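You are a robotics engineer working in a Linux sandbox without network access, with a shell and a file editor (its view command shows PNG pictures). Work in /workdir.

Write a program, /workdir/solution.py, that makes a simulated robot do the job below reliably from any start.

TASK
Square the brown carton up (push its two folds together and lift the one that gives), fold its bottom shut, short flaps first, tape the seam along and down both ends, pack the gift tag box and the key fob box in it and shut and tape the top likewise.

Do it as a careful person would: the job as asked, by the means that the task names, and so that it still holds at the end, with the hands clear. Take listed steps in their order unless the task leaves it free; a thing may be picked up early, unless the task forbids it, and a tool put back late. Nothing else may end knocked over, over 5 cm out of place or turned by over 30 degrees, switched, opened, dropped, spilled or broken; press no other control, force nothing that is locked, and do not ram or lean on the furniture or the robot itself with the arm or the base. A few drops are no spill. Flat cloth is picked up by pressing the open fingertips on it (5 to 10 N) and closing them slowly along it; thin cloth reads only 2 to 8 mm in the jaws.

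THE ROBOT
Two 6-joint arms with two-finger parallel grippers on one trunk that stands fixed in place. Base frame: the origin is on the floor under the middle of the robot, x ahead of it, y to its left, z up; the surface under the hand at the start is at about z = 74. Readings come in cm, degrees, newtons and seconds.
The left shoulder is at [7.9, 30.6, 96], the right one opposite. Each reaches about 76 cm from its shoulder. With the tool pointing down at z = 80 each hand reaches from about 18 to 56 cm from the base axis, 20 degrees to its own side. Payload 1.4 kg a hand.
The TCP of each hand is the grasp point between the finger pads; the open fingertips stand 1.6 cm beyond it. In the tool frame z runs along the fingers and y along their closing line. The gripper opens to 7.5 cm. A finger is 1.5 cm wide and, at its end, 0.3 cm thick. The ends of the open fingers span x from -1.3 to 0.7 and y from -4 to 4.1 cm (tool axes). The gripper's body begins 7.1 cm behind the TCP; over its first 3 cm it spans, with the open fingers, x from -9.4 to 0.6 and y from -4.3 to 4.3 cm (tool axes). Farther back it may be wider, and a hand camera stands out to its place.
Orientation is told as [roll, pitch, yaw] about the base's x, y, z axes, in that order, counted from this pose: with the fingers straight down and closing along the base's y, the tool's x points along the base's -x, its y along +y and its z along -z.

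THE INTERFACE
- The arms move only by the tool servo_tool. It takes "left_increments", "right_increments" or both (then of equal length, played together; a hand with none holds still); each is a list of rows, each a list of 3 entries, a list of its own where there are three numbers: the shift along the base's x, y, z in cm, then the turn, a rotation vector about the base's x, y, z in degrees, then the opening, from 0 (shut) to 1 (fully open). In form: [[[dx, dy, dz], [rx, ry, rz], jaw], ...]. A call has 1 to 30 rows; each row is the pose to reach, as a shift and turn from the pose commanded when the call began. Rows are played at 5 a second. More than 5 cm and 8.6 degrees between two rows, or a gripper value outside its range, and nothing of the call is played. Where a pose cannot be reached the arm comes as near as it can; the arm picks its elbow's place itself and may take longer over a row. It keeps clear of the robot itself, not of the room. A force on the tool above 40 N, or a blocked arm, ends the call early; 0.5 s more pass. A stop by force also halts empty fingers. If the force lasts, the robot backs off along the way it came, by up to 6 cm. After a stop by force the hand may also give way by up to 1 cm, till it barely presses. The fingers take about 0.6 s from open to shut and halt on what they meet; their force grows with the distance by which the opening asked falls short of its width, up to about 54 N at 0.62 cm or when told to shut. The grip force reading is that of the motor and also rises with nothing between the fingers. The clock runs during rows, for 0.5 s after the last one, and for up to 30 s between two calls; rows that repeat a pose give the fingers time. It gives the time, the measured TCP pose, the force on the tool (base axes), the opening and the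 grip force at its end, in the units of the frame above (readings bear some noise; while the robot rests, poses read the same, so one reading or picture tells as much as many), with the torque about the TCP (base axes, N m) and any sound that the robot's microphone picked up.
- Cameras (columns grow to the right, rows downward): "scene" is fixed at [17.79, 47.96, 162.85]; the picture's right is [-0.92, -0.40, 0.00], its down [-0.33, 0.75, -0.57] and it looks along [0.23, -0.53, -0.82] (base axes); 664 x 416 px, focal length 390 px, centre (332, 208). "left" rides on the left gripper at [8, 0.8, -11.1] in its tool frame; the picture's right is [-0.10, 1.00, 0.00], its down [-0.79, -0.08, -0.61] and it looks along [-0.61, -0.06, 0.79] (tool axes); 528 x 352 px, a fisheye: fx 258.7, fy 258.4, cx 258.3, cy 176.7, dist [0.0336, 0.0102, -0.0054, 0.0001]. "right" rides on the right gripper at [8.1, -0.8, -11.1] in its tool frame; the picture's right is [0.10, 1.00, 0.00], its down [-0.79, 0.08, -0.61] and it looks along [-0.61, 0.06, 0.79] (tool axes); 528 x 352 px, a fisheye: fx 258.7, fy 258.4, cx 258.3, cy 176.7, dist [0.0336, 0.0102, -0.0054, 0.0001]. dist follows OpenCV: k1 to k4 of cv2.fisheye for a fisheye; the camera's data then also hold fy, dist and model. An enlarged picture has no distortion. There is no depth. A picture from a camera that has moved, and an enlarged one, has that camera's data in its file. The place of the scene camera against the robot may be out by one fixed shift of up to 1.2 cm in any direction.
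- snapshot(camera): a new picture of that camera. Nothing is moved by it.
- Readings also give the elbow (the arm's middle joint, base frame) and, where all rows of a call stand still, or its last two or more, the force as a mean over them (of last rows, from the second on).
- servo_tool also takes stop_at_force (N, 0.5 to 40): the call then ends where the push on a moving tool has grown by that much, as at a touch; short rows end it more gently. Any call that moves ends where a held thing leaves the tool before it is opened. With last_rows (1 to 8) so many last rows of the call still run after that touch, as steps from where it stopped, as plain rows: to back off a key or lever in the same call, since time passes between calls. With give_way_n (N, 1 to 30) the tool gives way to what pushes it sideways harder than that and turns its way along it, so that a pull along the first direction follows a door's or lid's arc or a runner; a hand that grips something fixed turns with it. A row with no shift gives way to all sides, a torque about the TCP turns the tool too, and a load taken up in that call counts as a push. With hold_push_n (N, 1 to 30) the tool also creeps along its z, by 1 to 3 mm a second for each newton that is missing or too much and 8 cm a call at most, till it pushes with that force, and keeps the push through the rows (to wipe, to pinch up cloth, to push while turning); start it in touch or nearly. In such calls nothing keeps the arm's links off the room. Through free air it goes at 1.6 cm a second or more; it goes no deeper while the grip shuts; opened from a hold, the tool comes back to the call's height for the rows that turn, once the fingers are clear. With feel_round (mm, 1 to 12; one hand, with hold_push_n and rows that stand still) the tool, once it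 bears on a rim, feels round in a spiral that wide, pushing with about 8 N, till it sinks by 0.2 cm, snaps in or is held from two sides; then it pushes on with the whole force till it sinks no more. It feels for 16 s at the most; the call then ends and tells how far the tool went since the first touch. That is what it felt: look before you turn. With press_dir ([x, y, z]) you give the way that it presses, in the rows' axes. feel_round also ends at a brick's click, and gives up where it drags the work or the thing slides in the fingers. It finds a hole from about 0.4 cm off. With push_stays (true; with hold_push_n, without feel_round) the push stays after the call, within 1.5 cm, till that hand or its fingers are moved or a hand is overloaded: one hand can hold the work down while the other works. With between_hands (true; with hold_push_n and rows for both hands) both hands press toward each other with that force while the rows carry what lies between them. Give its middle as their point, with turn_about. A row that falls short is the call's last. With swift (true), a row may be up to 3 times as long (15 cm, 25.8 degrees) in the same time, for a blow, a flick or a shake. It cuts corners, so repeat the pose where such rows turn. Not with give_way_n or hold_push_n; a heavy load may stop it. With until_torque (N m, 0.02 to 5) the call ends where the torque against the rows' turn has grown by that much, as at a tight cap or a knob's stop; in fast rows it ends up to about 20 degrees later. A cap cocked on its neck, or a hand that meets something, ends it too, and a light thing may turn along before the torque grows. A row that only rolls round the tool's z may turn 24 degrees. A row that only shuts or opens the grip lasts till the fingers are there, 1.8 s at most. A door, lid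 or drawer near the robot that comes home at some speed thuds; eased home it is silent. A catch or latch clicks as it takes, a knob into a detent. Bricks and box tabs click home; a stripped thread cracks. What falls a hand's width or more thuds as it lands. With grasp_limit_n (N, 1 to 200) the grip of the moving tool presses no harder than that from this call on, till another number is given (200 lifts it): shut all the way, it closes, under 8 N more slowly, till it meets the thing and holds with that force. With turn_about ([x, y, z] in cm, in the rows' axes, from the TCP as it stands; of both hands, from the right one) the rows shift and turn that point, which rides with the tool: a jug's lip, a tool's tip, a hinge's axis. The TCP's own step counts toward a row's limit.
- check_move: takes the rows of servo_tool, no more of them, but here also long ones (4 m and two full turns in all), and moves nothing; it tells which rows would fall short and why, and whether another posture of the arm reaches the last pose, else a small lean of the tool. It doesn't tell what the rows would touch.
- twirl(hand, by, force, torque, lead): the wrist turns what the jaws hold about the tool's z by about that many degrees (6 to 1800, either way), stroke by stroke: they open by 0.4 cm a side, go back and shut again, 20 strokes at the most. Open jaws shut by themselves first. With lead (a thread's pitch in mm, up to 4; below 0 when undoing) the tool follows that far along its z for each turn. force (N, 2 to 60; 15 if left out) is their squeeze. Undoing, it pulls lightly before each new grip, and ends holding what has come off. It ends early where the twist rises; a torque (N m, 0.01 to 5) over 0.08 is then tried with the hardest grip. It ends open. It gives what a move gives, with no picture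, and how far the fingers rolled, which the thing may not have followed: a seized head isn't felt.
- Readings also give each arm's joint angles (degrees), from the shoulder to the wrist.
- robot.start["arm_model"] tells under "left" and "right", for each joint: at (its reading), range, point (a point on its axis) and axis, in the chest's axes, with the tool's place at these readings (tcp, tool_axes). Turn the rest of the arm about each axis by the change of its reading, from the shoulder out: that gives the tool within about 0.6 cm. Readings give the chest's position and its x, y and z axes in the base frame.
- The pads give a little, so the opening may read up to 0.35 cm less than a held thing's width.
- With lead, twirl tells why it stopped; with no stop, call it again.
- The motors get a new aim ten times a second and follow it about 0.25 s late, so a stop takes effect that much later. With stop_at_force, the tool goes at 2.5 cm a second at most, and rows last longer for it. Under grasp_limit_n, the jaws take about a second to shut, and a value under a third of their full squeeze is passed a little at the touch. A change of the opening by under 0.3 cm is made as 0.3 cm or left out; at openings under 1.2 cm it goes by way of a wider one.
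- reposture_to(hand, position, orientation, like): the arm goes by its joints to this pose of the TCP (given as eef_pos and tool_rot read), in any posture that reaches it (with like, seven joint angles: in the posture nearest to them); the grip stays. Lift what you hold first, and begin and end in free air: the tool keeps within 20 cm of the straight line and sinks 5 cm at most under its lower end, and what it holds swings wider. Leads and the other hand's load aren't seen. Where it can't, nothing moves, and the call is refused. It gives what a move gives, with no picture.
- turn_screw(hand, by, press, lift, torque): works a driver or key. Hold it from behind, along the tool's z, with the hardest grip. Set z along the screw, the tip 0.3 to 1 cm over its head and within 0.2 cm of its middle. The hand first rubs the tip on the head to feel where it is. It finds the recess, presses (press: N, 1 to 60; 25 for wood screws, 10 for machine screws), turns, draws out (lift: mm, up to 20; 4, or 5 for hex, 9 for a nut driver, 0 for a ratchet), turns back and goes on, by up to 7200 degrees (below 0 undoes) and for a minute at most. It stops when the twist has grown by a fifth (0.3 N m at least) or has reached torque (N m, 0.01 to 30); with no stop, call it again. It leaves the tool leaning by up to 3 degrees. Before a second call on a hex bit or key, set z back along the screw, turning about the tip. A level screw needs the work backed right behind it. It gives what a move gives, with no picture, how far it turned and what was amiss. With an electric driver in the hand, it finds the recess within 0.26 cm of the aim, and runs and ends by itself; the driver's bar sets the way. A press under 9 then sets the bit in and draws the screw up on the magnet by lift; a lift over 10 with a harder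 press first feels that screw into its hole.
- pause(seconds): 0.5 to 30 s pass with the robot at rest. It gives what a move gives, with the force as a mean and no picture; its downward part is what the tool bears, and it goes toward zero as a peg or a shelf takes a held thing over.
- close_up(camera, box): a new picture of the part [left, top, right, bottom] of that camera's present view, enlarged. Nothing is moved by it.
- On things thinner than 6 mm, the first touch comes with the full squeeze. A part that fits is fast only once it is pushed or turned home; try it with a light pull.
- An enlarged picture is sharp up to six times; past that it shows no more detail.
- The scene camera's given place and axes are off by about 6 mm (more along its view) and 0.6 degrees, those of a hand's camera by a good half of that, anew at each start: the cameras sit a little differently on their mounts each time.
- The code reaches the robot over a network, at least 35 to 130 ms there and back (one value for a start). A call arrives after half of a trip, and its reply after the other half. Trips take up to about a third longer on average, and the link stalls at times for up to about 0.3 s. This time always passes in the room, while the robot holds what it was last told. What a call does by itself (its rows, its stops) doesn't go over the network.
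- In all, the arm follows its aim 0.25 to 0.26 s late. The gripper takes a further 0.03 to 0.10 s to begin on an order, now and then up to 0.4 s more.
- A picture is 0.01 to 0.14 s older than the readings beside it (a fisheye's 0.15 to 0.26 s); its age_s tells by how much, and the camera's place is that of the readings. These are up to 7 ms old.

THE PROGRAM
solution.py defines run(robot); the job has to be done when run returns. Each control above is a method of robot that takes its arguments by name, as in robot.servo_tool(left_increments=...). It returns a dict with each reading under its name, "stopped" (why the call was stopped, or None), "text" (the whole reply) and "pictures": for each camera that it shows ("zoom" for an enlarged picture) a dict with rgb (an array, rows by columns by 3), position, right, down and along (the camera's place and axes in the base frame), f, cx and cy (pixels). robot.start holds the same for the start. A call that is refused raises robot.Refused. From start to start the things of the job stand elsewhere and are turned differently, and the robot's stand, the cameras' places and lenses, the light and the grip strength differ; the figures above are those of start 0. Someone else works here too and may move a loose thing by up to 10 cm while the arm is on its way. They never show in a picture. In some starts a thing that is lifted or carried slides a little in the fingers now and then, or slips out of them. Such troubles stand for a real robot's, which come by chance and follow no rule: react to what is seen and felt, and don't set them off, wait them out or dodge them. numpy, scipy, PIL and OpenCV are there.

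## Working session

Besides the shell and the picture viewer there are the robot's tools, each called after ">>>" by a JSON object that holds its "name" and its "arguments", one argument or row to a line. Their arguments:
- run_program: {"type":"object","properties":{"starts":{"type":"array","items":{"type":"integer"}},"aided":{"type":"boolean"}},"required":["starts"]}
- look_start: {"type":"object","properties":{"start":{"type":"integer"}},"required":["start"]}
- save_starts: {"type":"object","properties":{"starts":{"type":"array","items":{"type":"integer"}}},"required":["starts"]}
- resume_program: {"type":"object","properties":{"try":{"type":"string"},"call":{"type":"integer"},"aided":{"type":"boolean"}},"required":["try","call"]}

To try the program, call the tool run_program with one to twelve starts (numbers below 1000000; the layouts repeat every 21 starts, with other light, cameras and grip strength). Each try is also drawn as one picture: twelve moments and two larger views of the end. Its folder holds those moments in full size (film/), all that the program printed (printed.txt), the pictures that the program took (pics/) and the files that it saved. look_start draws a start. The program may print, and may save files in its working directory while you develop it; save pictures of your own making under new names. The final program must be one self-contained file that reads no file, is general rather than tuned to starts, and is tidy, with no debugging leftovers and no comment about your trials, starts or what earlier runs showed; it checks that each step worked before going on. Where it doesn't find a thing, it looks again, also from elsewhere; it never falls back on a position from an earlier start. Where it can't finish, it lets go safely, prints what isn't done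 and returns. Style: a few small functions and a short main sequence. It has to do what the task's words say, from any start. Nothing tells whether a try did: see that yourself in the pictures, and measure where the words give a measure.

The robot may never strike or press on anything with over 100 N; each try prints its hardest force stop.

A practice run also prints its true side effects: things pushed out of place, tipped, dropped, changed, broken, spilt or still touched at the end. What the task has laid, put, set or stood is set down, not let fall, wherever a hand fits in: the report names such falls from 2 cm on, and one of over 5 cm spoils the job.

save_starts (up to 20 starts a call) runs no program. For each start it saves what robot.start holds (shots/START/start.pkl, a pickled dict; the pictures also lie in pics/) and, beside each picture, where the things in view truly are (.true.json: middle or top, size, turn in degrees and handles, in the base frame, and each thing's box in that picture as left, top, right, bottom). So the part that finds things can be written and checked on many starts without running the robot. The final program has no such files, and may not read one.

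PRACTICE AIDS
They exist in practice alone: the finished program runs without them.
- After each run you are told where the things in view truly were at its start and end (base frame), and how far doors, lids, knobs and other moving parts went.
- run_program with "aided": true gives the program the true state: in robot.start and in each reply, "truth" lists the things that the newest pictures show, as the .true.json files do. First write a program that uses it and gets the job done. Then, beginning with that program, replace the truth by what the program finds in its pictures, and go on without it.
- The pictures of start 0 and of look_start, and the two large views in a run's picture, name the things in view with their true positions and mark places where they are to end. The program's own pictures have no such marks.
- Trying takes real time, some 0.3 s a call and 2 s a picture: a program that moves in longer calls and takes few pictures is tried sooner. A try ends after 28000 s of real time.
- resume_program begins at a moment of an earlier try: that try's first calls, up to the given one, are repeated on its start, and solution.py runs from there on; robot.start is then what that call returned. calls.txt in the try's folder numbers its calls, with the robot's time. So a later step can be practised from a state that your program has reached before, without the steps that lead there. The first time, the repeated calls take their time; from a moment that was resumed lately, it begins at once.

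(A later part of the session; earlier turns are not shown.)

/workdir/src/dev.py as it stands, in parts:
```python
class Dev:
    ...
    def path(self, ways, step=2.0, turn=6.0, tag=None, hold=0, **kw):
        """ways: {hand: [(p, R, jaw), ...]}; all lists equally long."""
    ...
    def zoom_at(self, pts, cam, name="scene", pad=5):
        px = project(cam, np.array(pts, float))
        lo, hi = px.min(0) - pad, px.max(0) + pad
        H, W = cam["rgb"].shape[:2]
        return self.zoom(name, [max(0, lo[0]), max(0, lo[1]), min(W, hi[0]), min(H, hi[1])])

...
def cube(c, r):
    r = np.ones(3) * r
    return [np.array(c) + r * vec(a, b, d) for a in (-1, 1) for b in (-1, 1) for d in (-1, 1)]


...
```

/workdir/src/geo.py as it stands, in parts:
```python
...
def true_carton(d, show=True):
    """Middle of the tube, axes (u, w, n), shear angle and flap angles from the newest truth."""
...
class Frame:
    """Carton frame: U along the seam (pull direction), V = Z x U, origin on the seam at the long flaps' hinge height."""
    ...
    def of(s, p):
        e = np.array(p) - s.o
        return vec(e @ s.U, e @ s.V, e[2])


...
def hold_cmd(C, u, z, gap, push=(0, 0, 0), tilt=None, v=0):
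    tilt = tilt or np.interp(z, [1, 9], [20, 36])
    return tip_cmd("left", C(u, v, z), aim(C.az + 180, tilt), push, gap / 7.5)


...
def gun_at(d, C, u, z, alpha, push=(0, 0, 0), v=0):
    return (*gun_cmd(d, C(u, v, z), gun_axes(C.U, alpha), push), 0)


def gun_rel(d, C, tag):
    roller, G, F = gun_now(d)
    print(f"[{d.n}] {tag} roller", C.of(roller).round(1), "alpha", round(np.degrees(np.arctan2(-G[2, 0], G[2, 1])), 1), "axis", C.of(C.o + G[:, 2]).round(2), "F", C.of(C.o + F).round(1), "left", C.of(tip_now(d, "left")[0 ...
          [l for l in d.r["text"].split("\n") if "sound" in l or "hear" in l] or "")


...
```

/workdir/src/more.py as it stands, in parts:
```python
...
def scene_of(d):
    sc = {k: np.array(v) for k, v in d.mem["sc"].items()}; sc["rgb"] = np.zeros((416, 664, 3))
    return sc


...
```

```bash
cd /workdir; cat src/geo.py; cat mk.sh pr.sh last.sh
```

```text
def hand_points(jaw=0.0):
    """Surface points of the gripper in the tool frame: (fingers, rest)."""
    zs, xs, ys = [1.6, -0.8, -2, -3.4, -4.7, -5.6, -6.6], [-0.7, -2.8, -3.8, -5, -7, -9.5, -9.5], [.25, .6, 1, 1.6, 2.2, 2.6, 2.6]
    fing = []
    for z in np.arange(1.6, -6.7, -0.5):
        x0, t = np.interp(-z, -np.array(zs), xs), np.interp(-z, -np.array(zs), ys)
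        for x in np.linspace(x0, 0.65, int((0.65 - x0) / 0.6) + 2):
            for y in (0, t):
                fing += [(x, s * (3.75 * jaw + y), z) for s in (-1, 1)]
    rest = [(x, y, z) for x in np.linspace(-9.5, .6, 15) for y in np.linspace(-4.3, 4.3, 13) for z in (-7, -8.2, -9.4) if abs(y) > 4 or x < -9 or x > .5 or z == -7]
    rest += [(-4.4 + r * np.cos(a), r * np.sin(a), z) for a in np.arange(0, 6.28, .3) for z in np.arange(-10, -22.1, -.8) for r in [2.9 if z > -15 else 3.6]]
    rest += [(x, 0, -12.5) for x in np.arange(-1, 8, .5)] + [(8.5 + a, b, -12.5 + c) for a, c in ((1.6, 0), (-1.6, 0), (0, 1.6), (0, -1.6), (.8, .8), (.8, -.8)) for b in (-1.9, 0, 1.9)]
    return np.array(fing), np.array(rest)


T = 0.35


def carton_panels(c, A, theta=90, flaps=None):
    """c: front wall's middle; A: columns u (along the front wall), w (toward the top), n (into the carton). Boxes (name, centre, axes, half)."""
    flaps = flaps or {}
    u, w, n = A.T
    t = np.radians(theta)
    s = u * np.cos(t) + n * np.sin(t)
    L = c - 11 * u + n * T / 2
    out = []
    for name, a, e, ln, hh, inward in (("F", L, u, 22, 5.05, n), ("R", L + 22 * u, s, 15, 4.7, np.cross(s, w)), ("B", L + 15 * s, u, 22, 5.05, -n), ("L", L, s, 15, 4.7, -np.cross(s, w))):
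        mid = a + e * ln / 2 - inward * T / 2
        out.append((name, mid, np.column_stack([e, w, inward]), vec(ln / 2, hh, T / 2)))
        for end, sg in (("B", -1), ("T", 1)):
            f = np.radians(flaps.get(name + end + "F", 0))
            dd = sg * w * np.cos(f) + inward * np.sin(f)
            out.append((name + end + "F", mid + sg * w * hh + dd * 3.8, np.column_stack([e, dd, np.cross(e, dd)]), vec(ln / 2 - .3, 3.8, T / 2)))
    return out


def box_dist(P, box):
    q = np.abs((P - box[1]) @ box[2]) - box[3]


def clearance(p, R, jaw, boxes, skip_tip=1.0):
    fing, rest = hand_points(jaw)
    out = {}
    for part, P in (("fing", fing[fing[:, 2] < 1.6 - skip_tip]), ("body", rest)):
        P = P @ R.T + p
        dd = [(round(float(box_dist(P, b).min()), 1), b[0]) for b in boxes] + [(round(float(P[:, 2].min() - 74), 1), "table")]
        out[part] = min(dd)
    return out


def frame_from_truth(d):
    """Front wall's middle and axes from whichever truth entries are in view."""
    t = d.truth
    C = t["brown carton"]
    return np.array(C["centre"]), C


def squeeze_pose(h, mid, Q, phi, gap=0.0, F=0.0, jaw=0.8, ang=28, cone0=30):
    """Q: frame with y to the left along the squeeze."""
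    s = 1 if h == "left" else -1
    a = np.radians(ang)
    R = Q @ rot(Y, phi + cone0) @ tool_axes(vec(np.sin(a), -s * np.cos(a), 0), x=vec(np.cos(a), s * np.sin(a), 0))
    y = Q[:, 1] * s
    tip = mid + y * (11.35 + gap)
    return (*loaded(h, tip - R @ vec(-0.6, 0, 1.6), R, [(tip, y * F)]), jaw)


NAMES = {"F": "brown carton", "R": "brown carton right wall", "B": "brown carton back wall", "L": "brown carton left wall"}
for _s, _n in (("F", "front"), ("R", "right"), ("B", "back"), ("L", "left")):
    NAMES[_s + "BF"], NAMES[_s + "TF"] = f"brown carton {_n} bottom flap", f"brown carton {_n} top flap"


def true_carton(d, show=True):
    """Middle of the tube, axes (u, w, n), shear angle and flap angles from the newest truth."""
    S = d.seen
    now = lambda k: S[NAMES[k]]["now"]
    th = [now(k) if k != "B" else 180 - now(k) for k in "LRB" if NAMES[k] in S]
    theta = th[0] if th else d.mem.get("theta", 90)
    d.mem["theta"] = theta
    flaps = {k: now(k) for k in NAMES if len(k) == 3 and NAMES[k] in S}
    B = carton_panels(np.zeros(3), np.eye(3), theta, flaps)
    mid = np.mean([b[1] for b in B if len(b[0]) == 1], 0)
    M = np.array([b[1] - mid for b in B if NAMES[b[0]] in S]); P = np.array([S[NAMES[b[0]]]["centre"] for b in B if NAMES[b[0]] in S])
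    A = Rot.align_vectors(P - P.mean(0), M - M.mean(0))[0].as_matrix()
    c = P.mean(0) - A @ M.mean(0)
    if show:
        print(f"   [{d.n}] carton", c.round(1), "u", A[:, 0], "w", A[:, 1], "th", theta, {k: v for k, v in flaps.items() if abs(v) > 2}, "res", np.abs(M @ A.T + c - P).max().round(2), len(P))
    return c, A, theta, flaps


def square_up(d):
    t = d.truth["brown carton inside"]; u = rot(Z, t["yaw"]) @ X; v = np.cross(Z, u)
    c = np.array(t["top"]) + v * 4.45; c[2] = 74.3
    TL = TR = 35
    base = rot(Z, t["yaw"] + 90) @ aim(0, 0)
    RL, RR = rot(v, -TL) @ base, rot(v, TR) @ base
    L = c - u * 11.0; H = c + u * 11.0
    d.path({"left": [tip_cmd("left", L - u * 1.5 + Z * 14, RL, jaw=0), tip_cmd("left", L - u * 1.5 + Z * 1.5, RL)],
            "right": [tip_cmd("right", H + u * 15.5 + Z * 6, RR, jaw=0), tip_cmd("right", H + u * 16.5 + Z * 1.5, RR)]})
    d.path({"left": [tip_cmd("left", L - u * 1.5, RL), tip_cmd("left", L - u * 1.5, RL, [0, 0, -5])],
            "right": [tip_cmd("right", H + u * 16.5, RR), tip_cmd("right", H + u * 16.5, RR, [0, 0, -5])]}, step=0.5); tips(d, "table")
    L[2], H[2] = tip_now(d, "left")[0][2], tip_now(d, "right")[0][2] + 0.75
    d.path({"left": [tip_cmd("left", L - u * 1.5 + Z * .4, RL)], "right": [tip_cmd("right", H + u * 16.5 + Z * .4, RR)]}, step=0.5)
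    off = settle(d, {"left": (L - u * 1 + Z * 0.05, RL), "right": (H + u * 16, RR)})
    d.path({"left": [tip_cmd("left", L + u * 0.6 + off["left"], RL, -Z)], "right": [tip_cmd("right", H + u * 14.4 + off["right"], RR)]}, step=0.3); tips(d, f"in")
    L, H = tip_now(d, "left")[0], tip_now(d, "right")[0] - u * 15
    def way(t, F, tl=TL, tr=TR, r=15):
        a = np.radians(t)
        p = H + u * (r * np.cos(a)) + Z * r * np.sin(a)
        n = unit(p - L)
        return tip_cmd("left", L, rot(v, -tl) @ base, n * F - Z * 2), tip_cmd("right", p, rot(v, tr) @ base, -n * F)
    def at(*ws):
        ws = [way(*w) for w in ws]
        d.path({"left": [w[0] for w in ws], "right": [w[1] for w in ws]}, step=0.7, turn=4); tips(d, "arc")
        print(angles(d).get("LW"))
        return angles(d).get("LW")
    at((0, 6))
    for F in (15, 20, 26):
        if at((5, F)) > 3.5: break
    else:
        raise SystemExit
    at((8, F * .8), (12, 8, TL, TR - 4), (18, 6, TL, TR - 8), (30, 5, TL, 20), (45, 4, TL, 15), (60, 3, TL, 10), (75, 3, 40, 10), (90, 3, 45, 10))
    at(*[(t, 0, 58, 10, 14.3) for t in (90, 100, 110, 120, 130, 137)])
    at(*[(t, 0, 58, 10, 14.3) for t in (130, 120, 110, 100, 90, 80, 70)])
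    d.path({"left": [(d.cmd["left"][0] - u * 3 + Z * 1, None), (d.cmd["left"][0] - u * 3 + Z * 8, None)], "right": [(d.cmd["right"][0] + u * 2, None), (d.cmd["right"][0] + u * 3, None)]})


def drag(d, goal):
    C = d.truth["brown carton"]
    c = np.array(C["centre"]); u = rot(Z, C["yaw"]) @ X
    R = aim(0, 5)
    m = c + u * 7.5; m[2] = 75.3
    d.path({"right": [tip_cmd("right", m + Z * 12, R, jaw=1), tip_cmd("right", m + Z * 1.5, R)]})
    d.path({"right": [tip_cmd("right", m, R), tip_cmd("right", m, R, [0, 0, -6])]}, step=0.5)
    m2 = m + vec(*goal, c[2]) - c
    d.path({"right": [tip_cmd("right", m2, R, unit(m2 - m) * 2.5 - Z * 6)]}, step=1); tips(d, "dragged", ["right"])
    m2 = tip_now(d, "right")[0]
    d.path({"right": [tip_cmd("right", m2, R), tip_cmd("right", m2 + Z * 6, R), tip_cmd("right", m2 + Z * 8 - Y * 15, R)]}, step=1)
    d.snap(); print(body(d))


def shift_box(d, name, az, tilt, goal, az2, h="left"):
    b = np.array(d.truth[name]["centre"]) + Z * 1.0
    g = vec(*goal, b[2])
    R, R2 = aim(az, tilt), aim(az2, tilt)
    tpath(d, {h: [(b + Z * 10, R, 1), (b, R, 1)]})
    d.go(h, jaw=0, hold=4, grasp_limit_n=12)
    tpath(d, {h: [(b + Z * 1.5, R), (g + Z * 1.5, R2), (g + Z * .1, R2)]})
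    d.go(h, jaw=1, hold=4, grasp_limit_n=200)
    tpath(d, {h: [(g + Z * 8 - X * 3, R2)]})


def gun_lying(point, yaw, lift=0.0):
    G = rot(Z, yaw)
    return vec(point[0], point[1], 76.9 + lift) + G @ ROLLER, G


def take_gun(d, point, yaw, beta, flip, gx=3.0):
    d.mem["grasp"] = (vec(gx, 0, -0.5), rot(Y, -beta) @ DOWN @ rot(Z, 180 * flip))
    p, R = gun_tool(*gun_lying(point, yaw), d.mem["grasp"])
    glide(d, {"right": (*to_read("right", p + Z * 9, R), .7)})
    tgo(d, "right", p, R, step=1)
    d.go("right", jaw=0, hold=4, tag="gun")


def lay_gun(d, point, yaw):
    d.path({"right": [gun_cmd(d, *gun_lying(point, yaw, .3))]}, step=.7)
    p, R = gun_tool(*gun_lying(point, yaw), d.mem["grasp"])
    tgo(d, "right", p, R, step=.7); d.go("right", jaw=.7, hold=4)
    tgo(d, "right", p + Z * 9, R)


def yaw_carton(d, c, yaw0, c2, yaw1, up=10.3):
    """Left hand pinches the long flap on the side given by yaw0 (az of its outward normal)."""
    def hand(c, yaw, back=0):
        R = aim(yaw - 90, 50)
        return c + rot(Z, yaw) @ vec(7.7, 7.8, up) - R[:, 2] * back, R
    glide(d, {"left": (*to_read("left", *hand(c, yaw0, 7)), .45)}); tgo(d, "left", *hand(c, yaw0), step=1)
    d.go("left", jaw=0, hold=4)
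    tpath(d, {"left": [hand(c + (c2 - c) * t + Z * 1.2, yaw0 + (yaw1 - yaw0) * t) for t in np.linspace(0, 1, 7)] + [hand(c2, yaw1)]}, step=1.2, turn=5)
    d.go("left", jaw=.45, hold=4); tgo(d, "left", *hand(c2, yaw1, 6))


class Frame:
    """Carton frame: U along the seam (pull direction), V = Z x U, origin on the seam at the long flaps' hinge height."""
    def __init__(s, c, az):
        s.az, s.o = az, np.array(c) + Z * 5.05
        s.U = rot(Z, az) @ X; s.V = np.cross(Z, s.U)
    def __call__(s, u, v, z):
        return s.o + s.U * u + s.V * v + Z * z
    def of(s, p):
        e = np.array(p) - s.o
        return vec(e @ s.U, e @ s.V, e[2])


def true_frame(d, near=150):
    c, A, th, fl = true_carton(d)
    az = np.degrees(np.arctan2(A[1, 0], A[0, 0]))
    return Frame(c, near + (az - near + 90) % 180 - 90)


def rel_tips(d, C, tag, hands=("left", "right")):
    print(f"[{d.n}] {tag}", *[f"{h[0]} {C.of(tip_now(d, h)[0]).round(1)} F {C.of(C.o + tip_now(d, h)[2]).round(0)}" for h in hands], d.r["stopped"] or "", "".join(l for l in d.r["text"].split("\n") if "sound" in l or "hear" in l))


def short_flaps(d, c, deep=(168, 168), wait=15):
    S = {"left": 1, "right": -1}
    def at(f, r, tilt, load=1):
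        out = {}
        for (h, s), top in zip(S.items(), deep):
            g = min(f, top); a = np.radians(g)
            F = load * (0.35 * (0.4 * g + 7.8) / r + (g > 85)) * (g > 0)
            out[h] = tip_cmd(h, c + Y*s*(11 - r*np.sin(a) + .35*np.cos(a)) + Z*(4.7 + r*np.cos(a) + .35*np.sin(a)), aim(-90*s, tilt), -F*(Y*s*np.cos(a) + Z*np.sin(a)), 0)
        return out
    def run(*ws):
        ws = [at(*w) for w in ws]
        d.path({h: [w[h] for w in ws] for h in S}, step=1); tips(d, "short"); true_carton(d)
    glide(d, at(-40, 7, 55))
    run((0, 6, 55), (20, 6, 55), (40, 6, 50), (60, 5.5, 45), (90, 5.5, 32))
    run((110, 5.5, 26), (135, 5.5, 20), (150, 6, 15), (168, 6.3, 11))
    d.call("pause", seconds=wait); true_carton(d)
    run((150, 6, 15, .8), (135, 5.5, 20, .6), (110, 5.5, 26, .3), (85, 5.5, 32, 0), (50, 6, 35, 0))


def long_flaps(d, C):
    RL = aim(C.az + 180, 52)
    def left(u, v, z, gap, push=(0,0,0)):
        return tip_cmd("left", C(u, v, z), RL, push, gap / 7.5)
    def load(f, r):
        return 0.52 * (0.4 * f + 7.8) / r * (f > 0)
    def right(f, r, tilt, u=4, extra=0):
        a = np.radians(f)
        return tip_cmd("right", C(u, 7.5 - r*np.sin(a) + .35*np.cos(a), r*np.cos(a) + .35*np.sin(a)), aim(C.az - 90, tilt), -(load(f, r) + extra)*(C.V*np.cos(a) + Z*np.sin(a)), 0)
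    glide(d, {"left": left(11, -6, 8, 4.2), "right": right(-35, 7, 70)})
    d.path({"left": [left(7, -5.8, 3, 4.2), left(7, -5.8, -.3, 4.2, -Z*2)]}, step=1); rel_tips(d, C, "held"); true_carton(d)
    for f, tilt in ((0, 74), (15, 72), (30, 68), (45, 62), (60, 56), (75, 50), (90, 45)):
        d.path({"right": [right(f, 6, tilt)], "left": [left(7, -5.8, -.3, 4.2, -Z*2 + C.V * load(f, 6) * np.cos(np.radians(f)))]}, step=.7); rel_tips(d, C, f"f {f}"); true_carton(d)
    d.path({"right": [right(90, 6, 45, extra=4)]}, step=.7); rel_tips(d, C, "pin"); true_carton(d)
    C = true_frame(d)
    def left2(f, r, gap, extra=0, u=7):
        a = np.radians(f)
        return left(u, -7.5 + r*np.sin(a) - .35*np.cos(a) + gap/2, r*np.cos(a) + .35*np.sin(a), gap, load(f, r)*(C.V*np.cos(a) - Z*np.sin(a)) - Z*extra)
    d.path({"left": [left2(-5, 6, 4.2)], "right": [right(90, 5.5, 45, u=-4, extra=2)]}, step=.7); rel_tips(d, C, "up"); true_carton(d)
    d.path({"right": [right(90, 5.5, 45, u=-4, extra=8)]}, step=.7)
    for f in (15, 30, 45, 60, 75, 90):
        d.path({"left": [left2(f, 5.6, 4.2)]}, step=.7); rel_tips(d, C, f"f {f}"); true_carton(d)
    d.path({"left": [left2(90, 5.4, 4.2, 12)]}, step=.7); rel_tips(d, C, "both"); true_carton(d)
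    d.path({"right": [right(90, 5.5, 45, u=-4, extra=-4), right(40, 9, 45, u=-4, extra=-1.4)]}, step=1); rel_tips(d, C, "free"); true_carton(d)


class Track:
    """Moves fingertips under load: the feed-forward is the model force plus part of its last error."""
    def __init__(s, d):
        s.d, s.extra = d, {"left": np.zeros(3), "right": np.zeros(3)}
    def __call__(s, goals, gain=0.7, cap=4, **kw):
        d = s.d
        d.path({h: [tip_cmd(h, g[0], g[1], g[2] + s.extra[h], g[3])] for h, g in goals.items()}, **{"step": .7, **kw})
        for h, g in goals.items():
            e = -tip_now(d, h)[2] - g[2] - s.extra[h]
            if len(g) > 4: e = e - g[4] * (e @ g[4]); s.extra[h] -= g[4] * (s.extra[h] @ g[4])
            x = s.extra[h] + gain * e
            s.extra[h] = x * min(1, cap / (np.linalg.norm(x) + 1e-9))


def long_flaps(d, C):
    go = Track(d)
    RL = aim(C.az + 180, 52)
    def left(u, v, z, gap, push=(0,0,0)):
        return C(u, v, z), RL, np.array(push, float), gap / 7.5
    def load(f, r):
        return max(0, min(2.7 * f, 33 + .14 * f)) / r
    def right(f, r, tilt, u=4, extra=0):
        a = np.radians(f)
        return C(u, 7.5 - r*np.sin(a) + .35*np.cos(a), r*np.cos(a) + .35*np.sin(a)), aim(C.az - 90, tilt), -(load(f, r) + extra)*(C.V*np.cos(a) + Z*np.sin(a)), 0
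    glide(d, {"left": tip_cmd("left", *left(11, -6, 8, 4.2)), "right": tip_cmd("right", *right(-35, 7, 70))})
    d.path({"left": [tip_cmd("left", *left(7, -5.8, 3, 4.2)), tip_cmd("left", *left(7, -5.8, -.3, 4.2))], "right": [tip_cmd("right", *right(f, 6.4, 74)) for f in (-20, -2)]}, step=1); rel_tips(d, C, "held"); true_carton(d)
    for f, tilt in ((7, 74), (15, 72), (22, 70), (32, 68), (45, 62), (60, 56), (75, 50), (88, 45)):
        r = np.interp(f, [15, 60], [6.4, 5.8])
        go({"right": right(f, r, tilt), "left": left(7, -5.8, -.3, 4.2, -Z*1 + C.V * load(f, r) * np.cos(np.radians(f)))}); rel_tips(d, C, f"f {f}"); true_carton(d)
    go({"right": (*right(90, 5.8, 45, extra=3), Z)}); rel_tips(d, C, "pin"); true_carton(d)
    C = true_frame(d)
    def left2(f, r, gap, extra=0, u=7):
        a = np.radians(f)
        return left(u, -7.5 + r*np.sin(a) - .35*np.cos(a) + gap/2, r*np.cos(a) + .35*np.sin(a), gap, load(f, r)*(C.V*np.cos(a) - Z*np.sin(a)) - Z*extra)
    go = Track(d)
    d.path({"left": [tip_cmd("left", *left2(-3, 6.4, 4.2))], "right": [tip_cmd("right", *right(90, 5.8, 45, u=-3, extra=1))]}, step=.7); rel_tips(d, C, "up"); true_carton(d)
    for f in (0, 7, 15, 22, 32, 45, 60, 75, 88):
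        r = np.interp(f, [15, 60], [6.4, 5.6])
        p, R, F, jaw = right(90, 5.8, 45, u=-3, extra=8)
        go({"left": left2(f, r, 4.2), "right": (p, R, F - C.V * .6 * load(f, r) * np.cos(np.radians(f)), jaw, Z)}, cap=3); rel_tips(d, C, f"f {f}"); true_carton(d)
    d.path({"left": [tip_cmd("left", *left2(90, 5.4, 4.2, 12))]}, step=.7); rel_tips(d, C, "both"); true_carton(d)
    d.path({"right": [tip_cmd("right", *right(90, 5.8, 45, u=-3, extra=-7.8)), tip_cmd("right", *right(40, 9, 45, u=-3, extra=-4.3))]}, step=1); rel_tips(d, C, "free"); true_carton(d)


def flap_grip(C, side, f, tilt=70, back=0, r=5.3, deep=2.6, lift=0):
    """Left hand pinching the long flap on that side (-1: A, +1: B) at its +U end."""
    Q = rot(C.U, side * f)
    R = Q @ aim(C.az + 180, tilt)
    tip = C(0, side * 7.5, lift) + Q @ (C.U * (10.7 - deep) + C.V * side * .17 + Z * r)
    return tip - R @ vec(0, 0, 1.6 + back), R


def roll_flap(d, C, side, fs, jaw=0):
    ways = []
    for f in fs:
        p, R = flap_grip(C, side, f)
        q = ik("left", p, R); assert margin("left", p, R) > 2, (f, q)
        ways.append((*to_read("left", p, R), jaw))
    d.path({"left": ways}, step=1, turn=6)
    p, R = to_true("left", d.p["left"], d.R["left"]); p0, R0 = flap_grip(C, side, fs[-1])
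    print(f"[{d.n}] roll {fs[-1]} err", C.of(C.o + p - p0).round(1), C.of(C.o + rotvec(R @ R0.T)).round(1), "gap", d.r["left_finger_gap"], d.r["left_grip_force"]); true_carton(d)


def long_flaps(d, C):
    go = Track(d)
    def left(u, v, z, gap, push=(0,0,0), lean=0):
        return C(u, v, z), rot(C.U, -lean) @ aim(C.az + 180, 52), np.array(push, float), gap / 7.5
    def load(f, r):
        return max(0, min(3.4 * f, 44 + .1 * f)) / r
    def right(f, r, tilt, u=5, extra=0, dv=0):
        a = np.radians(f)
        return C(u, dv + 7.5 - r*np.sin(a) + .35*np.cos(a), r*np.cos(a) + .35*np.sin(a)), aim(C.az - 90, tilt), -(load(f, r) + extra)*(C.V*np.cos(a) + Z*np.sin(a)), 0
    at = lambda h: C.of(tip_now(d, h)[0])
    glide(d, {"left": tip_cmd("left", *left(11, -6, 8, 4.2)), "right": tip_cmd("right", *right(-35, 8, 70))})
    d.path({"left": [tip_cmd("left", *left(7, -5.8, 3, 4.2)), tip_cmd("left", *left(7, -5.8, -.3, 4.2, lean=5))], "right": [tip_cmd("right", *right(f, 7, 76)) for f in (-20, -2)]}, step=1); rel_tips(d, C, "held"); true_carton(d)
    for f, tilt in ((10, 76), (20, 76), (32, 72), (45, 64), (60, 56), (75, 50), (88, 45)):
        r = np.interp(f, [20, 60], [7, 6])
        for k in range(4):
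            g = right(f, r, tilt)
            go({"right": g, "left": left(7, -5.8, -.3, 4.2, -Z*1 + C.V * load(f, r) * np.cos(np.radians(f)), lean=5)}, gain=.9, cap=6); rel_tips(d, C, f"f {f}"); true_carton(d)
            if f > 70 or (at("right")[1] - C.of(g[0])[1]) - (at("left")[1] + 5.8) < .6: break
    go({"right": (*right(90, 5.8, 45, extra=3), Z)}); rel_tips(d, C, "pin"); true_carton(d)
    C = true_frame(d)
    def left2(f, r, gap, extra=0, u=7):
        a = np.radians(f)
        return left(u, -7.5 + r*np.sin(a) - .35*np.cos(a) + gap/2, r*np.cos(a) + .35*np.sin(a), gap, load(f, r)*(C.V*np.cos(a) - Z*np.sin(a)) - Z*extra)
    go = Track(d)
    d.path({"left": [tip_cmd("left", *left2(-3, 6.4, 4.2))], "right": [tip_cmd("right", *right(90, 5.8, 45, u=-2, extra=1))]}, step=.7); rel_tips(d, C, "up"); true_carton(d)
    for f in (0, 10, 20, 32, 45, 60, 75, 88):
        r = np.interp(f, [15, 60], [6.4, 5.6])
        p, R, F, jaw = right(90, 5.8, 45, u=-2, extra=10)
        go({"left": left2(f, r, 4.2), "right": (p, R, F - C.V * .6 * load(f, r) * np.cos(np.radians(f)), jaw, Z)}, cap=3); rel_tips(d, C, f"f {f}"); true_carton(d)
    d.path({"left": [tip_cmd("left", *left2(90, 5.4, 4.2, 12))]}, step=.7); rel_tips(d, C, "both"); true_carton(d)
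    d.path({"right": [tip_cmd("right", *right(90, 5.8, 45, u=-2, extra=-9)), tip_cmd("right", *right(40, 9, 45, u=-2, extra=-5.3))]}, step=1); rel_tips(d, C, "free"); true_carton(d)


def gun_points():
    P = [(x, y, z) for x in np.arange(-6, 7.1, 1) for y in (-1.1, 1.1) for z in (-1.7, 1.7)]
    P += [(13.05 + 5.45 * np.cos(a), 2.5 + 5.45 * np.sin(a), z) for a in np.arange(0, 6.28, .25) for z in (-2.6, 0, 2.6)]
    P += [(23.55 + 1.2 * np.cos(a), -3.35 + 1.2 * np.sin(a), z) for a in np.arange(0, 6.28, .6) for z in (-2.9, 0, 2.9)]
    P += [(22.35, -.85, z) for z in (-2.6, 0, 2.6)] + [(x, y, -2.9) for x in np.arange(6, 24) for y in (-2, 2 if x < 18 else -4)]
    return np.array(P)


def hold_cmd(C, u, z, gap, push=(0, 0, 0), tilt=None, v=0):
    tilt = tilt or np.interp(z, [1, 9], [20, 36])
    return tip_cmd("left", C(u, v, z), aim(C.az + 180, tilt), push, gap / 7.5)


def shut_long(d, C, u=8, F=18):
    glide(d, {"left": hold_cmd(C, u + 1, 9.5, 7.5)})
    d.path({"left": [hold_cmd(C, u, 5.6, 7.5)]}, step=1); rel_tips(d, C, "on", ["left"]); true_carton(d)
    d.path({"left": [hold_cmd(C, u, z, g, -Z * f) for z, g, f in ((4.5, 6, 4), (3, 4.5, 9), (1.5, 3.5, 14), (.4, 3, F))]}, step=.6); rel_tips(d, C, "shut", ["left"]); true_carton(d)


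def gun_at(d, C, u, z, alpha, push=(0, 0, 0), v=0):
    return (*gun_cmd(d, C(u, v, z), gun_axes(C.U, alpha), push), 0)


def gun_rel(d, C, tag):
    roller, G, F = gun_now(d)
    print(f"[{d.n}] {tag} roller", C.of(roller).round(1), "alpha", round(np.degrees(np.arctan2(-G[2, 0], G[2, 1])), 1), "axis", C.of(C.o + G[:, 2]).round(2), "F", C.of(C.o + F).round(1), "left", C.of(tip_now(d, "left")[0]).round(1), d.r["stopped"] or "",
          [l for l in d.r["text"].split("\n") if "sound" in l or "hear" in l] or "")


def swing(d, goal, bump=9, h="right"):
    q0, q1 = ik(h, *d.cmd[h]), ik(h, goal[0], goal[1])
    ways = []
    for t in np.linspace(0, 1, 9)[1:]:
        p, R, _ = fk(h, q0 + (q1 - q0) * t)
        ways.append((p + Z * bump * np.sin(np.pi * t), R, None))
    d.path({h: ways}, step=2.5, turn=7)
#!/bin/bash
# mk.sh exp.py [run call]
cd /workdir
cat src/kin.py src/dev.py > solution.py
cat src/more.py src/geo.py >> solution.py
if [ -n "$2" ]; then python3 - "$2" "$3" >> solution.py <<'PY'
import sys,json,glob
f=glob.glob(f'/workdir/runs/{int(sys.argv[1]):03d}_*/**/state.json',recursive=True)[0]
print('STATE =',repr(json.load(open(f))[sys.argv[2]]))
PY
fi
cat "$1" >> solution.py
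if [ -n "$2" ]; then python3 dry.py 2>&1 | tail -12; fi
#!/bin/bash
cd /workdir; cat $(ls -d runs/* | tail -1)/printed.txt | sed 's/ u \[[^]]*\] w \[[^]]*\]//; s/ res .*//' | cut -c1-${2:-200} | head -${1:-60}
#!/bin/bash
# last.sh N cols scale : montage of last N pics of the newest run
cd /workdir; r=$(ls -d runs/* | tail -1); python3 mont.py tmp/m.png ${2:-3} ${3:-1} $(ls $r/pics/*.png | tail -$1)
```

```bash
cd /workdir; for f in e22 e35 e42 e44 e47; do echo "## $f"; cat exp/$f.py; done; ./pr.sh 40; ls runs/072_start13 runs/072_start13/pics; cat dry.py
```

```text
## e22
SID = 13
def run(robot):
    d = Dev(robot)
    d.mem["sc"] = {k: v for k, v in robot.start["pictures"]["scene"].items() if k != "rgb"}
    shift_box(d, "key fob box", -45, 35, (63, 30), 0)
    shift_box(d, "gift tag box", 21, 45, (65, 19), 0)
    tgo(d, "left", vec(42, 22, 92), aim(0, 10))
    drag(d, (43, 0)); d.tell("box"); square_up(d)
    d.snap(); c, A, th, fl = true_carton(d)
    both = lambda *a, **k: {h: [squeeze_pose(h, *a, cone0=33, ang=24, **k)] for h in ("left", "right")}
    yaw = np.degrees(np.arctan2(A[1, 1], A[0, 1]))
    Q = rot(Z, yaw)
    d.path(both(c + Z * 2, Q, 0, gap=4)); d.path(both(c, Q, 0, gap=2), step=1)
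    d.path(both(c, Q, 0, F=8), step=0.7); tips(d, "grip"); true_carton(d)
    m2 = vec(41, -1, 0)
    for phi in (0, 10, 20, 30, 40, 50, 60, 70, 80, 90):
        p = c + (m2 - c) * phi / 90; p[2] = 75.2 + 7.85 * np.cos(np.radians(phi)) + 12.65 * np.sin(np.radians(phi))
        d.path(both(p, rot(Z, yaw * (1 - phi / 90)), phi, F=8), step=0.7, turn=4); tips(d, f"phi {phi}")
        if abs(true_carton(d)[2] - 90) > 10: return
    p[2] = 86.6
    d.path(both(p, np.eye(3), 90, F=8), step=0.5); tips(d, "down"); true_carton(d)
    d.path(both(p, np.eye(3), 90, gap=1.5), step=0.7); tips(d, "off")
    d.snap(); true_carton(d)
## e35
SID = 13
def run(robot):
    d = Dev(robot)
    c = vec(43.3,-2.8,81.85)
    def both(p, phi, cone, ang=24, **k): return {h: [squeeze_pose(h, p, np.eye(3), phi, cone0=cone, ang=ang, **k)] for h in ("left", "right")}
    d.path(both(c, 0, 33, F=8), step=0.7)
    d.path(both(c, 0, 33, gap=.6), step=0.7)
    CONE, ANG, F = 31, 12, 6
    d.path(both(c, 0, CONE, ANG, gap=.6), step=0.7)
    d.path(both(c, 0, CONE, ANG, F=F), step=0.7); true_carton(d)
    m2 = vec(44, 0, 0)
    for phi in (0, 15, 30, 45, 60, 75, 90):
        p = c + (m2 - c) * phi / 90; p[2] = 75.7 + 7.85 * np.cos(np.radians(phi)) + 12.65 * np.sin(np.radians(phi))
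        d.path(both(p, phi, CONE, ANG, F=F), step=0.7, turn=4); tips(d, f"phi {phi}")
        if abs(true_carton(d)[2] - 90) > 10: return
    p[2] = 86.6
    d.path(both(p, 90, CONE, ANG, F=F), step=0.5); tips(d, "down"); true_carton(d)
    d.path(both(p, 90, CONE, ANG, gap=1.5), step=0.7); tips(d, "off")
    d.snap(); true_carton(d)
## e42
SID = 13
def run(robot):
    d = Dev(robot)
    c, A, th, fl = true_carton(d)
    S = {"left": 1, "right": -1}
    d.path({h: [(d.cmd[h][0] + Y*s*6 + Z*5, None, 0)] for h, s in S.items()})
    g = d.truth["blue tape gun"]; h0, y0 = vec(*g["handles"][0]), g["yaw"]; d.mem["gun0"] = (h0, y0)
    take_gun(d, h0, y0, 30, 0)
    h1, y1 = vec(47, -40, 0), -105
    d.path({"right": [gun_cmd(d, *gun_lying(h0 + (h1-h0)*t, y0 + (y1-y0)*t, 1.0)) for t in np.linspace(0,1,7)]}, step=1.5, turn=5)
    lay_gun(d, h1, y1)
    glide(d, {"right": (vec(42, -32, 97), aim(45, 55), 0)})
    short_flaps(d, c)
    d.path({h: [(d.cmd[h][0] + Y*s*8 + Z*5, None, .45)] for h, s in S.items()})
    c, A, th, fl = true_carton(d)
    yaw_carton(d, c, np.degrees(np.arctan2(A[1,2], A[0,2])), vec(43,-2,c[2]), 60)
    d.snap()
    long_flaps(d, true_frame(d))
    d.snap()
## e44
SID = 13
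def carry(d, C, side, f, c1, az):
    c0 = C.o - Z*5.05; c1 = vec(*c1, c0[2])
    Cs = [Frame(c0 + (c1 - c0) * t, C.az + (az - C.az) * t) for t in np.linspace(0, 1, 5)[1:]]
    tpath(d, {"left": [flap_grip(F, side, f, lift=.3) for F in Cs] + [flap_grip(Cs[-1], side, f)]}, step=1.2, turn=5)
    print("want", c1, Cs[-1].U); true_carton(d)
    return Cs[-1]
def run(robot):
    d = Dev(robot)
    C = true_frame(d, 90)
    glide(d, {"left": (*to_read("left", *flap_grip(C, -1, 0, back=6)), .45)})
    tgo(d, "left", *flap_grip(C, -1, 0), step=1)
    d.go("left", jaw=0, hold=4)
    for fs in ([0], [15, 30], [45, 60], [70, 80]): roll_flap(d, C, -1, fs)
    d.snap()
    roll_flap(d, C, -1, [70, 55, 42])
    C = carry(d, C, -1, 42, (44, -1), 112)
    d.go("left", jaw=.45, hold=4); tgo(d, "left", *flap_grip(C, -1, 42, back=5)); true_carton(d)
    tpath(d, {"left": [flap_grip(C, 1, 0, back=5), flap_grip(C, 1, 0)]}, step=1.5)
    d.go("left", jaw=0, hold=4)
    for fs in ([0], [15, 30], [45, 60], [70, 80]): roll_flap(d, C, 1, fs)
    roll_flap(d, C, 1, [70, 55, 42])
    C = carry(d, C, 1, 42, (44, -2), 148)
    d.go("left", jaw=.45, hold=4); tgo(d, "left", *flap_grip(C, 1, 42, r=11))
    d.snap(); true_carton(d)
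## e47
SID = 13
def run(robot):
    d = Dev(robot)
    C = true_frame(d)
    shut_long(d, C, u=1.5, F=20)
    C = true_frame(d); d.mem["C"] = (C.o - Z*5.05, C.az)
    L = C.of(tip_now(d, "left")[0])
    take_gun(d, (47.1, -40), -105, 18, 1)
    d.path({"right": [gun_cmd(d, *gun_lying((47.1, -40), -105, l)) for l in (1, 9)]}, step=1.5)
    swing(d, gun_at(d, C, -16, -4.5, 87)); gun_rel(d, C, "pre")
    sc = d.snap(); d.mem["sc"] = {k: v for k, v in sc.items() if k != "rgb"}
    d.path({"right": [gun_at(d, C, -12.8, -4.5, 87)]}, step=.6); gun_rel(d, C, "near")
    for F in (1.5, 3, 4):
        d.path({"right": [gun_at(d, C, -12.55, -4.5, 87, C.U * F)], "left": [hold_cmd(C, L[0], L[2], 3, -Z * 20 - C.U * F * .6)]}, step=.5); gun_rel(d, C, f"press {F}")
    true_carton(d)
    for z in (-3.5, -2.5, -1.5, -.5, .5, 1.5):
        d.path({"right": [gun_at(d, C, -12.55, z, 87, C.U * 3.5)]}, step=.5); gun_rel(d, C, f"up {z}"); true_carton(d)
        if C.of(gun_now(d)[0])[2] > -.6: break
    d.zoom_at(cube(C(-5, 0, 0), 10), sc)
   [112] carton [44.1 -1.8 86.6] th 87.4 {'FBF': 35.6, 'RBF': 102.7, 'BBF': 37.4, 'LBF': 102.7}
[114] on l [ 1.5 -0.1  5.8] F [ 0. -0.  1.]  
   [114] carton [44.3 -1.8 86.6] th 87.4 {'FBF': 35.6, 'RBF': 102.7, 'BBF': 38.2, 'LBF': 102.7}
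[115] shut l [ 2.1  0.2 -0.3] F [-0.  0. 19.]  
   [115] carton [44.2 -1.7 86.6] th 87.4 {'FBF': 90.6, 'RBF': 102.6, 'BBF': 90.6, 'LBF': 102.7}
   [115] carton [44.2 -1.7 86.6] th 87.4 {'FBF': 90.6, 'RBF': 102.6, 'BBF': 90.6, 'LBF': 102.7}
[118] gun r p [ 46.44 -42.77  76.6 ] rpy [-0.4 18.9 76.5] err [-0.21 -0.03 -0.08] [ 0.3 -0.   0.1] F [0.7, 0.9, -0.4] T [0.0, -0.08, -0.02] gap 2.18 51.0 
[120] pre roller [-16.    0.1  -4.5] alpha 87.1 axis [-0.  1.  0.] F [0.  0.2 0.1] left [ 2.1  0.2 -0.3]  
[122] near roller [-12.9   0.1  -4.7] alpha 87.1 axis [-0.    1.    0.01] F [-0.1  0.4 -0. ] left [ 2.1  0.2 -0.3]  
[123] press 1.5 roller [-12.7   0.   -4.7] alpha 87.1 axis [0. 1. 0.] F [-1.5  0.1 -0.1] left [ 2.1  0.2 -0.3]  
[124] press 3 roller [-12.5  -0.   -4.7] alpha 87.2 axis [ 0.  1. -0.] F [-2.9 -0.7 -0.5] left [ 2.   0.3 -0.2]  
[125] press 4 roller [-12.4   0.1  -4.6] alpha 87.4 axis [0. 1. 0.] F [-3.9 -0.1 -0.1] left [ 2.   0.2 -0.2]  ['heard: rip']
   [125] carton [44.2 -1.7 86.6] th 87.4 {'FBF': 90.6, 'RBF': 102.6, 'BBF': 90.7, 'LBF': 102.7}
[126] up -3.5 roller [-12.4   0.3  -3.9] alpha 87.5 axis [0.01 1.   0.01] F [-3.4 -0.4 -0.6] left [ 2.   0.2 -0.2]  
   [126] carton [44.2 -1.7 86.6] th 87.4 {'FBF': 90.6, 'RBF': 102.6, 'BBF': 90.7, 'LBF': 102.7}
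[127] up -2.5 roller [-12.4   0.2  -2.9] alpha 87.4 axis [0.01 1.   0.01] F [-3.5 -0.4 -0.6] left [ 2.   0.1 -0.2]  
   [127] carton [44.2 -1.7 86.6] th 87.4 {'FBF': 90.6, 'RBF': 102.6, 'BBF': 90.7, 'LBF': 102.7}
[128] up -1.5 roller [-12.4   0.2  -1.7] alpha 87.3 axis [0.01 1.   0.01] F [-3.5  0.  -0.2] left [ 2.   0.1 -0.2]  
   [128] carton [44.2 -1.7 86.6] th 87.4 {'FBF': 90.6, 'RBF': 102.6, 'BBF': 90.7, 'LBF': 102.7}
[129] up -0.5 roller [-12.4   0.3  -0.6] alpha 87.3 axis [0.01 1.   0.01] F [-3.5  0.3  0.1] left [ 2.   0.1 -0.2]  
   [129] carton [44.2 -1.7 86.6] th 87.4 {'FBF': 90.6, 'RBF': 102.6, 'BBF': 90.7, 'LBF': 102.7}
runs/072_start13:
calls.txt
film
film.png
pics
printed.txt
solution.py
state.json

runs/072_start13/pics:
149_scene.json
149_scene.png
159_scene.json
159_scene.png
168_zoom.json
168_zoom.png
"""Kinematic dry run of solution.py (resume states only): reports rows outside the joint limits."""
import runpy, numpy as np, os, io, contextlib, sys
os.chdir('/workdir/tmp')
G = runpy.run_path('/workdir/solution.py'); S = G['STATE']
class Mock:
    def __init__(s):
        s.cmd = {h: (np.array(v[0]), np.array(v[1])) for h, v in S['cmd'].items()}; s.n = S['n']; s.start = s.read(); s.rows = 0
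    def read(s):
        r = {'stopped': None, 'text': '', 'truth': list(S['truth'].values()), 'pictures': {k: {'rgb': np.zeros((416,664,3)), 'position': np.array([17,48,160.]), 'right': np.array([-.92,-.4,0]), 'down': np.array([-.33,.75,-.57]), 'along': np.array([.23,-.53,-.82]), 'f': 390, 'cx': 332, 'cy': 208} for k in ('scene','left','right','zoom')}}
        for h, (p, R) in s.cmd.items():
            r.update({h+'_eef_pos': p, h+'_tool_rot': G['to_rpy'](R), h+'_force': [0]*3, h+'_ft_torque': [0]*3, h+'_finger_gap': 1, h+'_grip_force': 0})
        return r
    def servo_tool(s, **k):
        s.n += 1
        for h in s.cmd:
            if h+'_increments' in k:
                p0, R0 = s.cmd[h]; worst = (99,)
                for dp, w, j in k[h+'_increments']:
                    s.cmd[h] = (p0 + dp, G['from_rotvec'](w) @ R0)
                    m = G['margin'](h, *s.cmd[h])
                    if m < worst[0]: worst = (m, s.cmd[h][0], G['ik'](h, *s.cmd[h]))
                if worst[0] < 3: print('  call', s.n, h, 'margin', *worst, file=sys.stderr)
        return s.read()
    def __getattr__(s, name):
        def f(**k):
            s.n += 1
            return s.read()
        return f
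with contextlib.redirect_stdout(io.StringIO()):
    m = Mock(); G['run'](m)
print('dry ok, calls to', m.n)
```

View /workdir/runs/072_start13/pics/168_zoom.png

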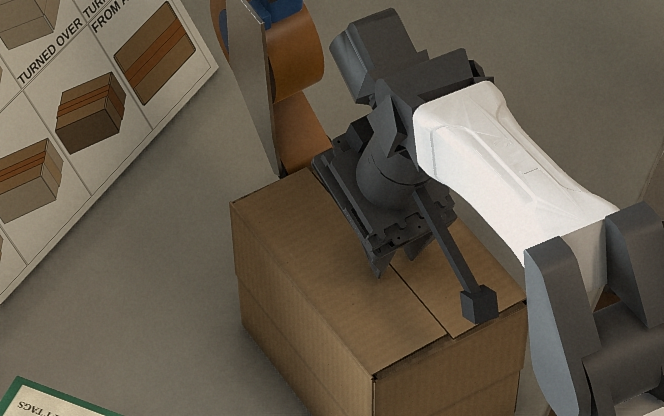

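View /workdir/runs/072_start13/film.png

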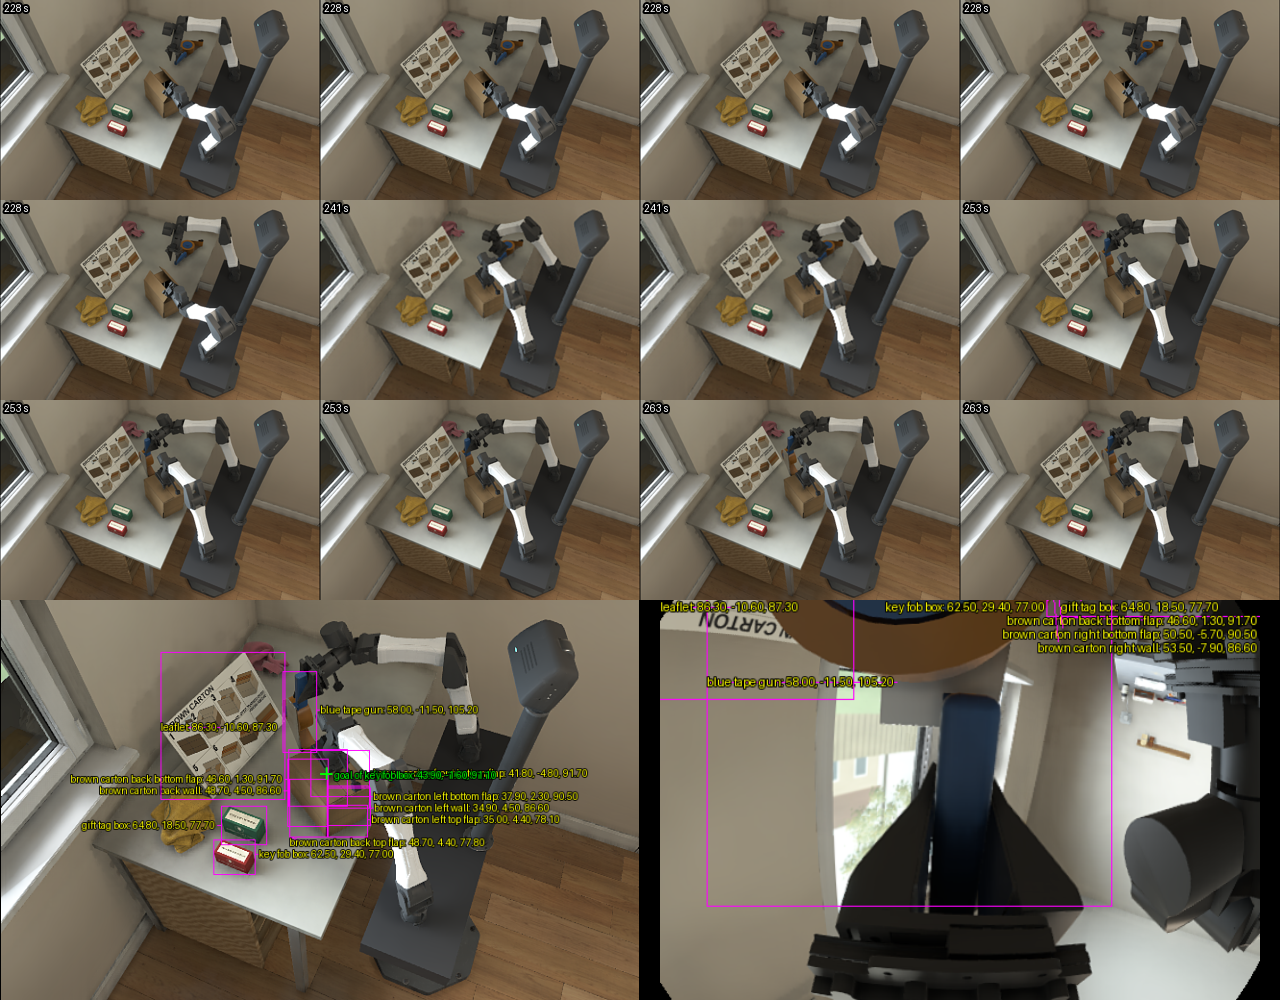

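```bash
cd /workdir; cat > exp/e48.py <<'EOF'
SID = 13
def run(robot):
    d = Dev(robot)
    C = Frame(*d.mem["C"]); sc = scene_of(d)
    def edge(t, F, al):
        n = -C.U * np.cos(np.radians(t)) + Z * np.sin(np.radians(t))
        p = C.of(C(-11.2, 0, .2) + n * 1.2)
        return gun_at(d, C, p[0], p[2], al, -n * F)
    for t in (0, 30, 60, 90):
        d.path({"right": [edge(t, 4, 87)]}, step=.5); gun_rel(d, C, f"edge {t}")
    true_carton(d)
    for u in (-10, -8.5, -7):
        d.path({"right": [gun_at(d, C, u, 1.5, 87, -Z * 6)], "left": [hold_cmd(C, max(2, u + 10), -.2, 3, -Z * 20)]}, step=.5); gun_rel(d, C, f"top {u}")
    true_carton(d)
    d.zoom_at(cube(C(-5, 0, 0), 10), sc)
    for u in (-5, -3, -1):
        d.path({"right": [gun_at(d, C, u, 1.5, 87, -Z * 6)], "left": [hold_cmd(C, max(2, u + 10), -.2, 3, -Z * 16)]}, step=.5); gun_rel(d, C, f"top {u}"); true_carton(d)
    d.zoom_at(cube(C(-5, 0, 0), 10), sc)
    d.path({"left": [hold_cmd(C, 9, 0, 3), hold_cmd(C, 14, 4, 3)]}, step=1); gun_rel(d, C, "free"); true_carton(d)
    d.zoom_at(cube(C(-2, 0, 0), 12), sc)
EOF
./mk.sh exp/e48.py 72 129
```

```text
dry ok, calls to 143
```

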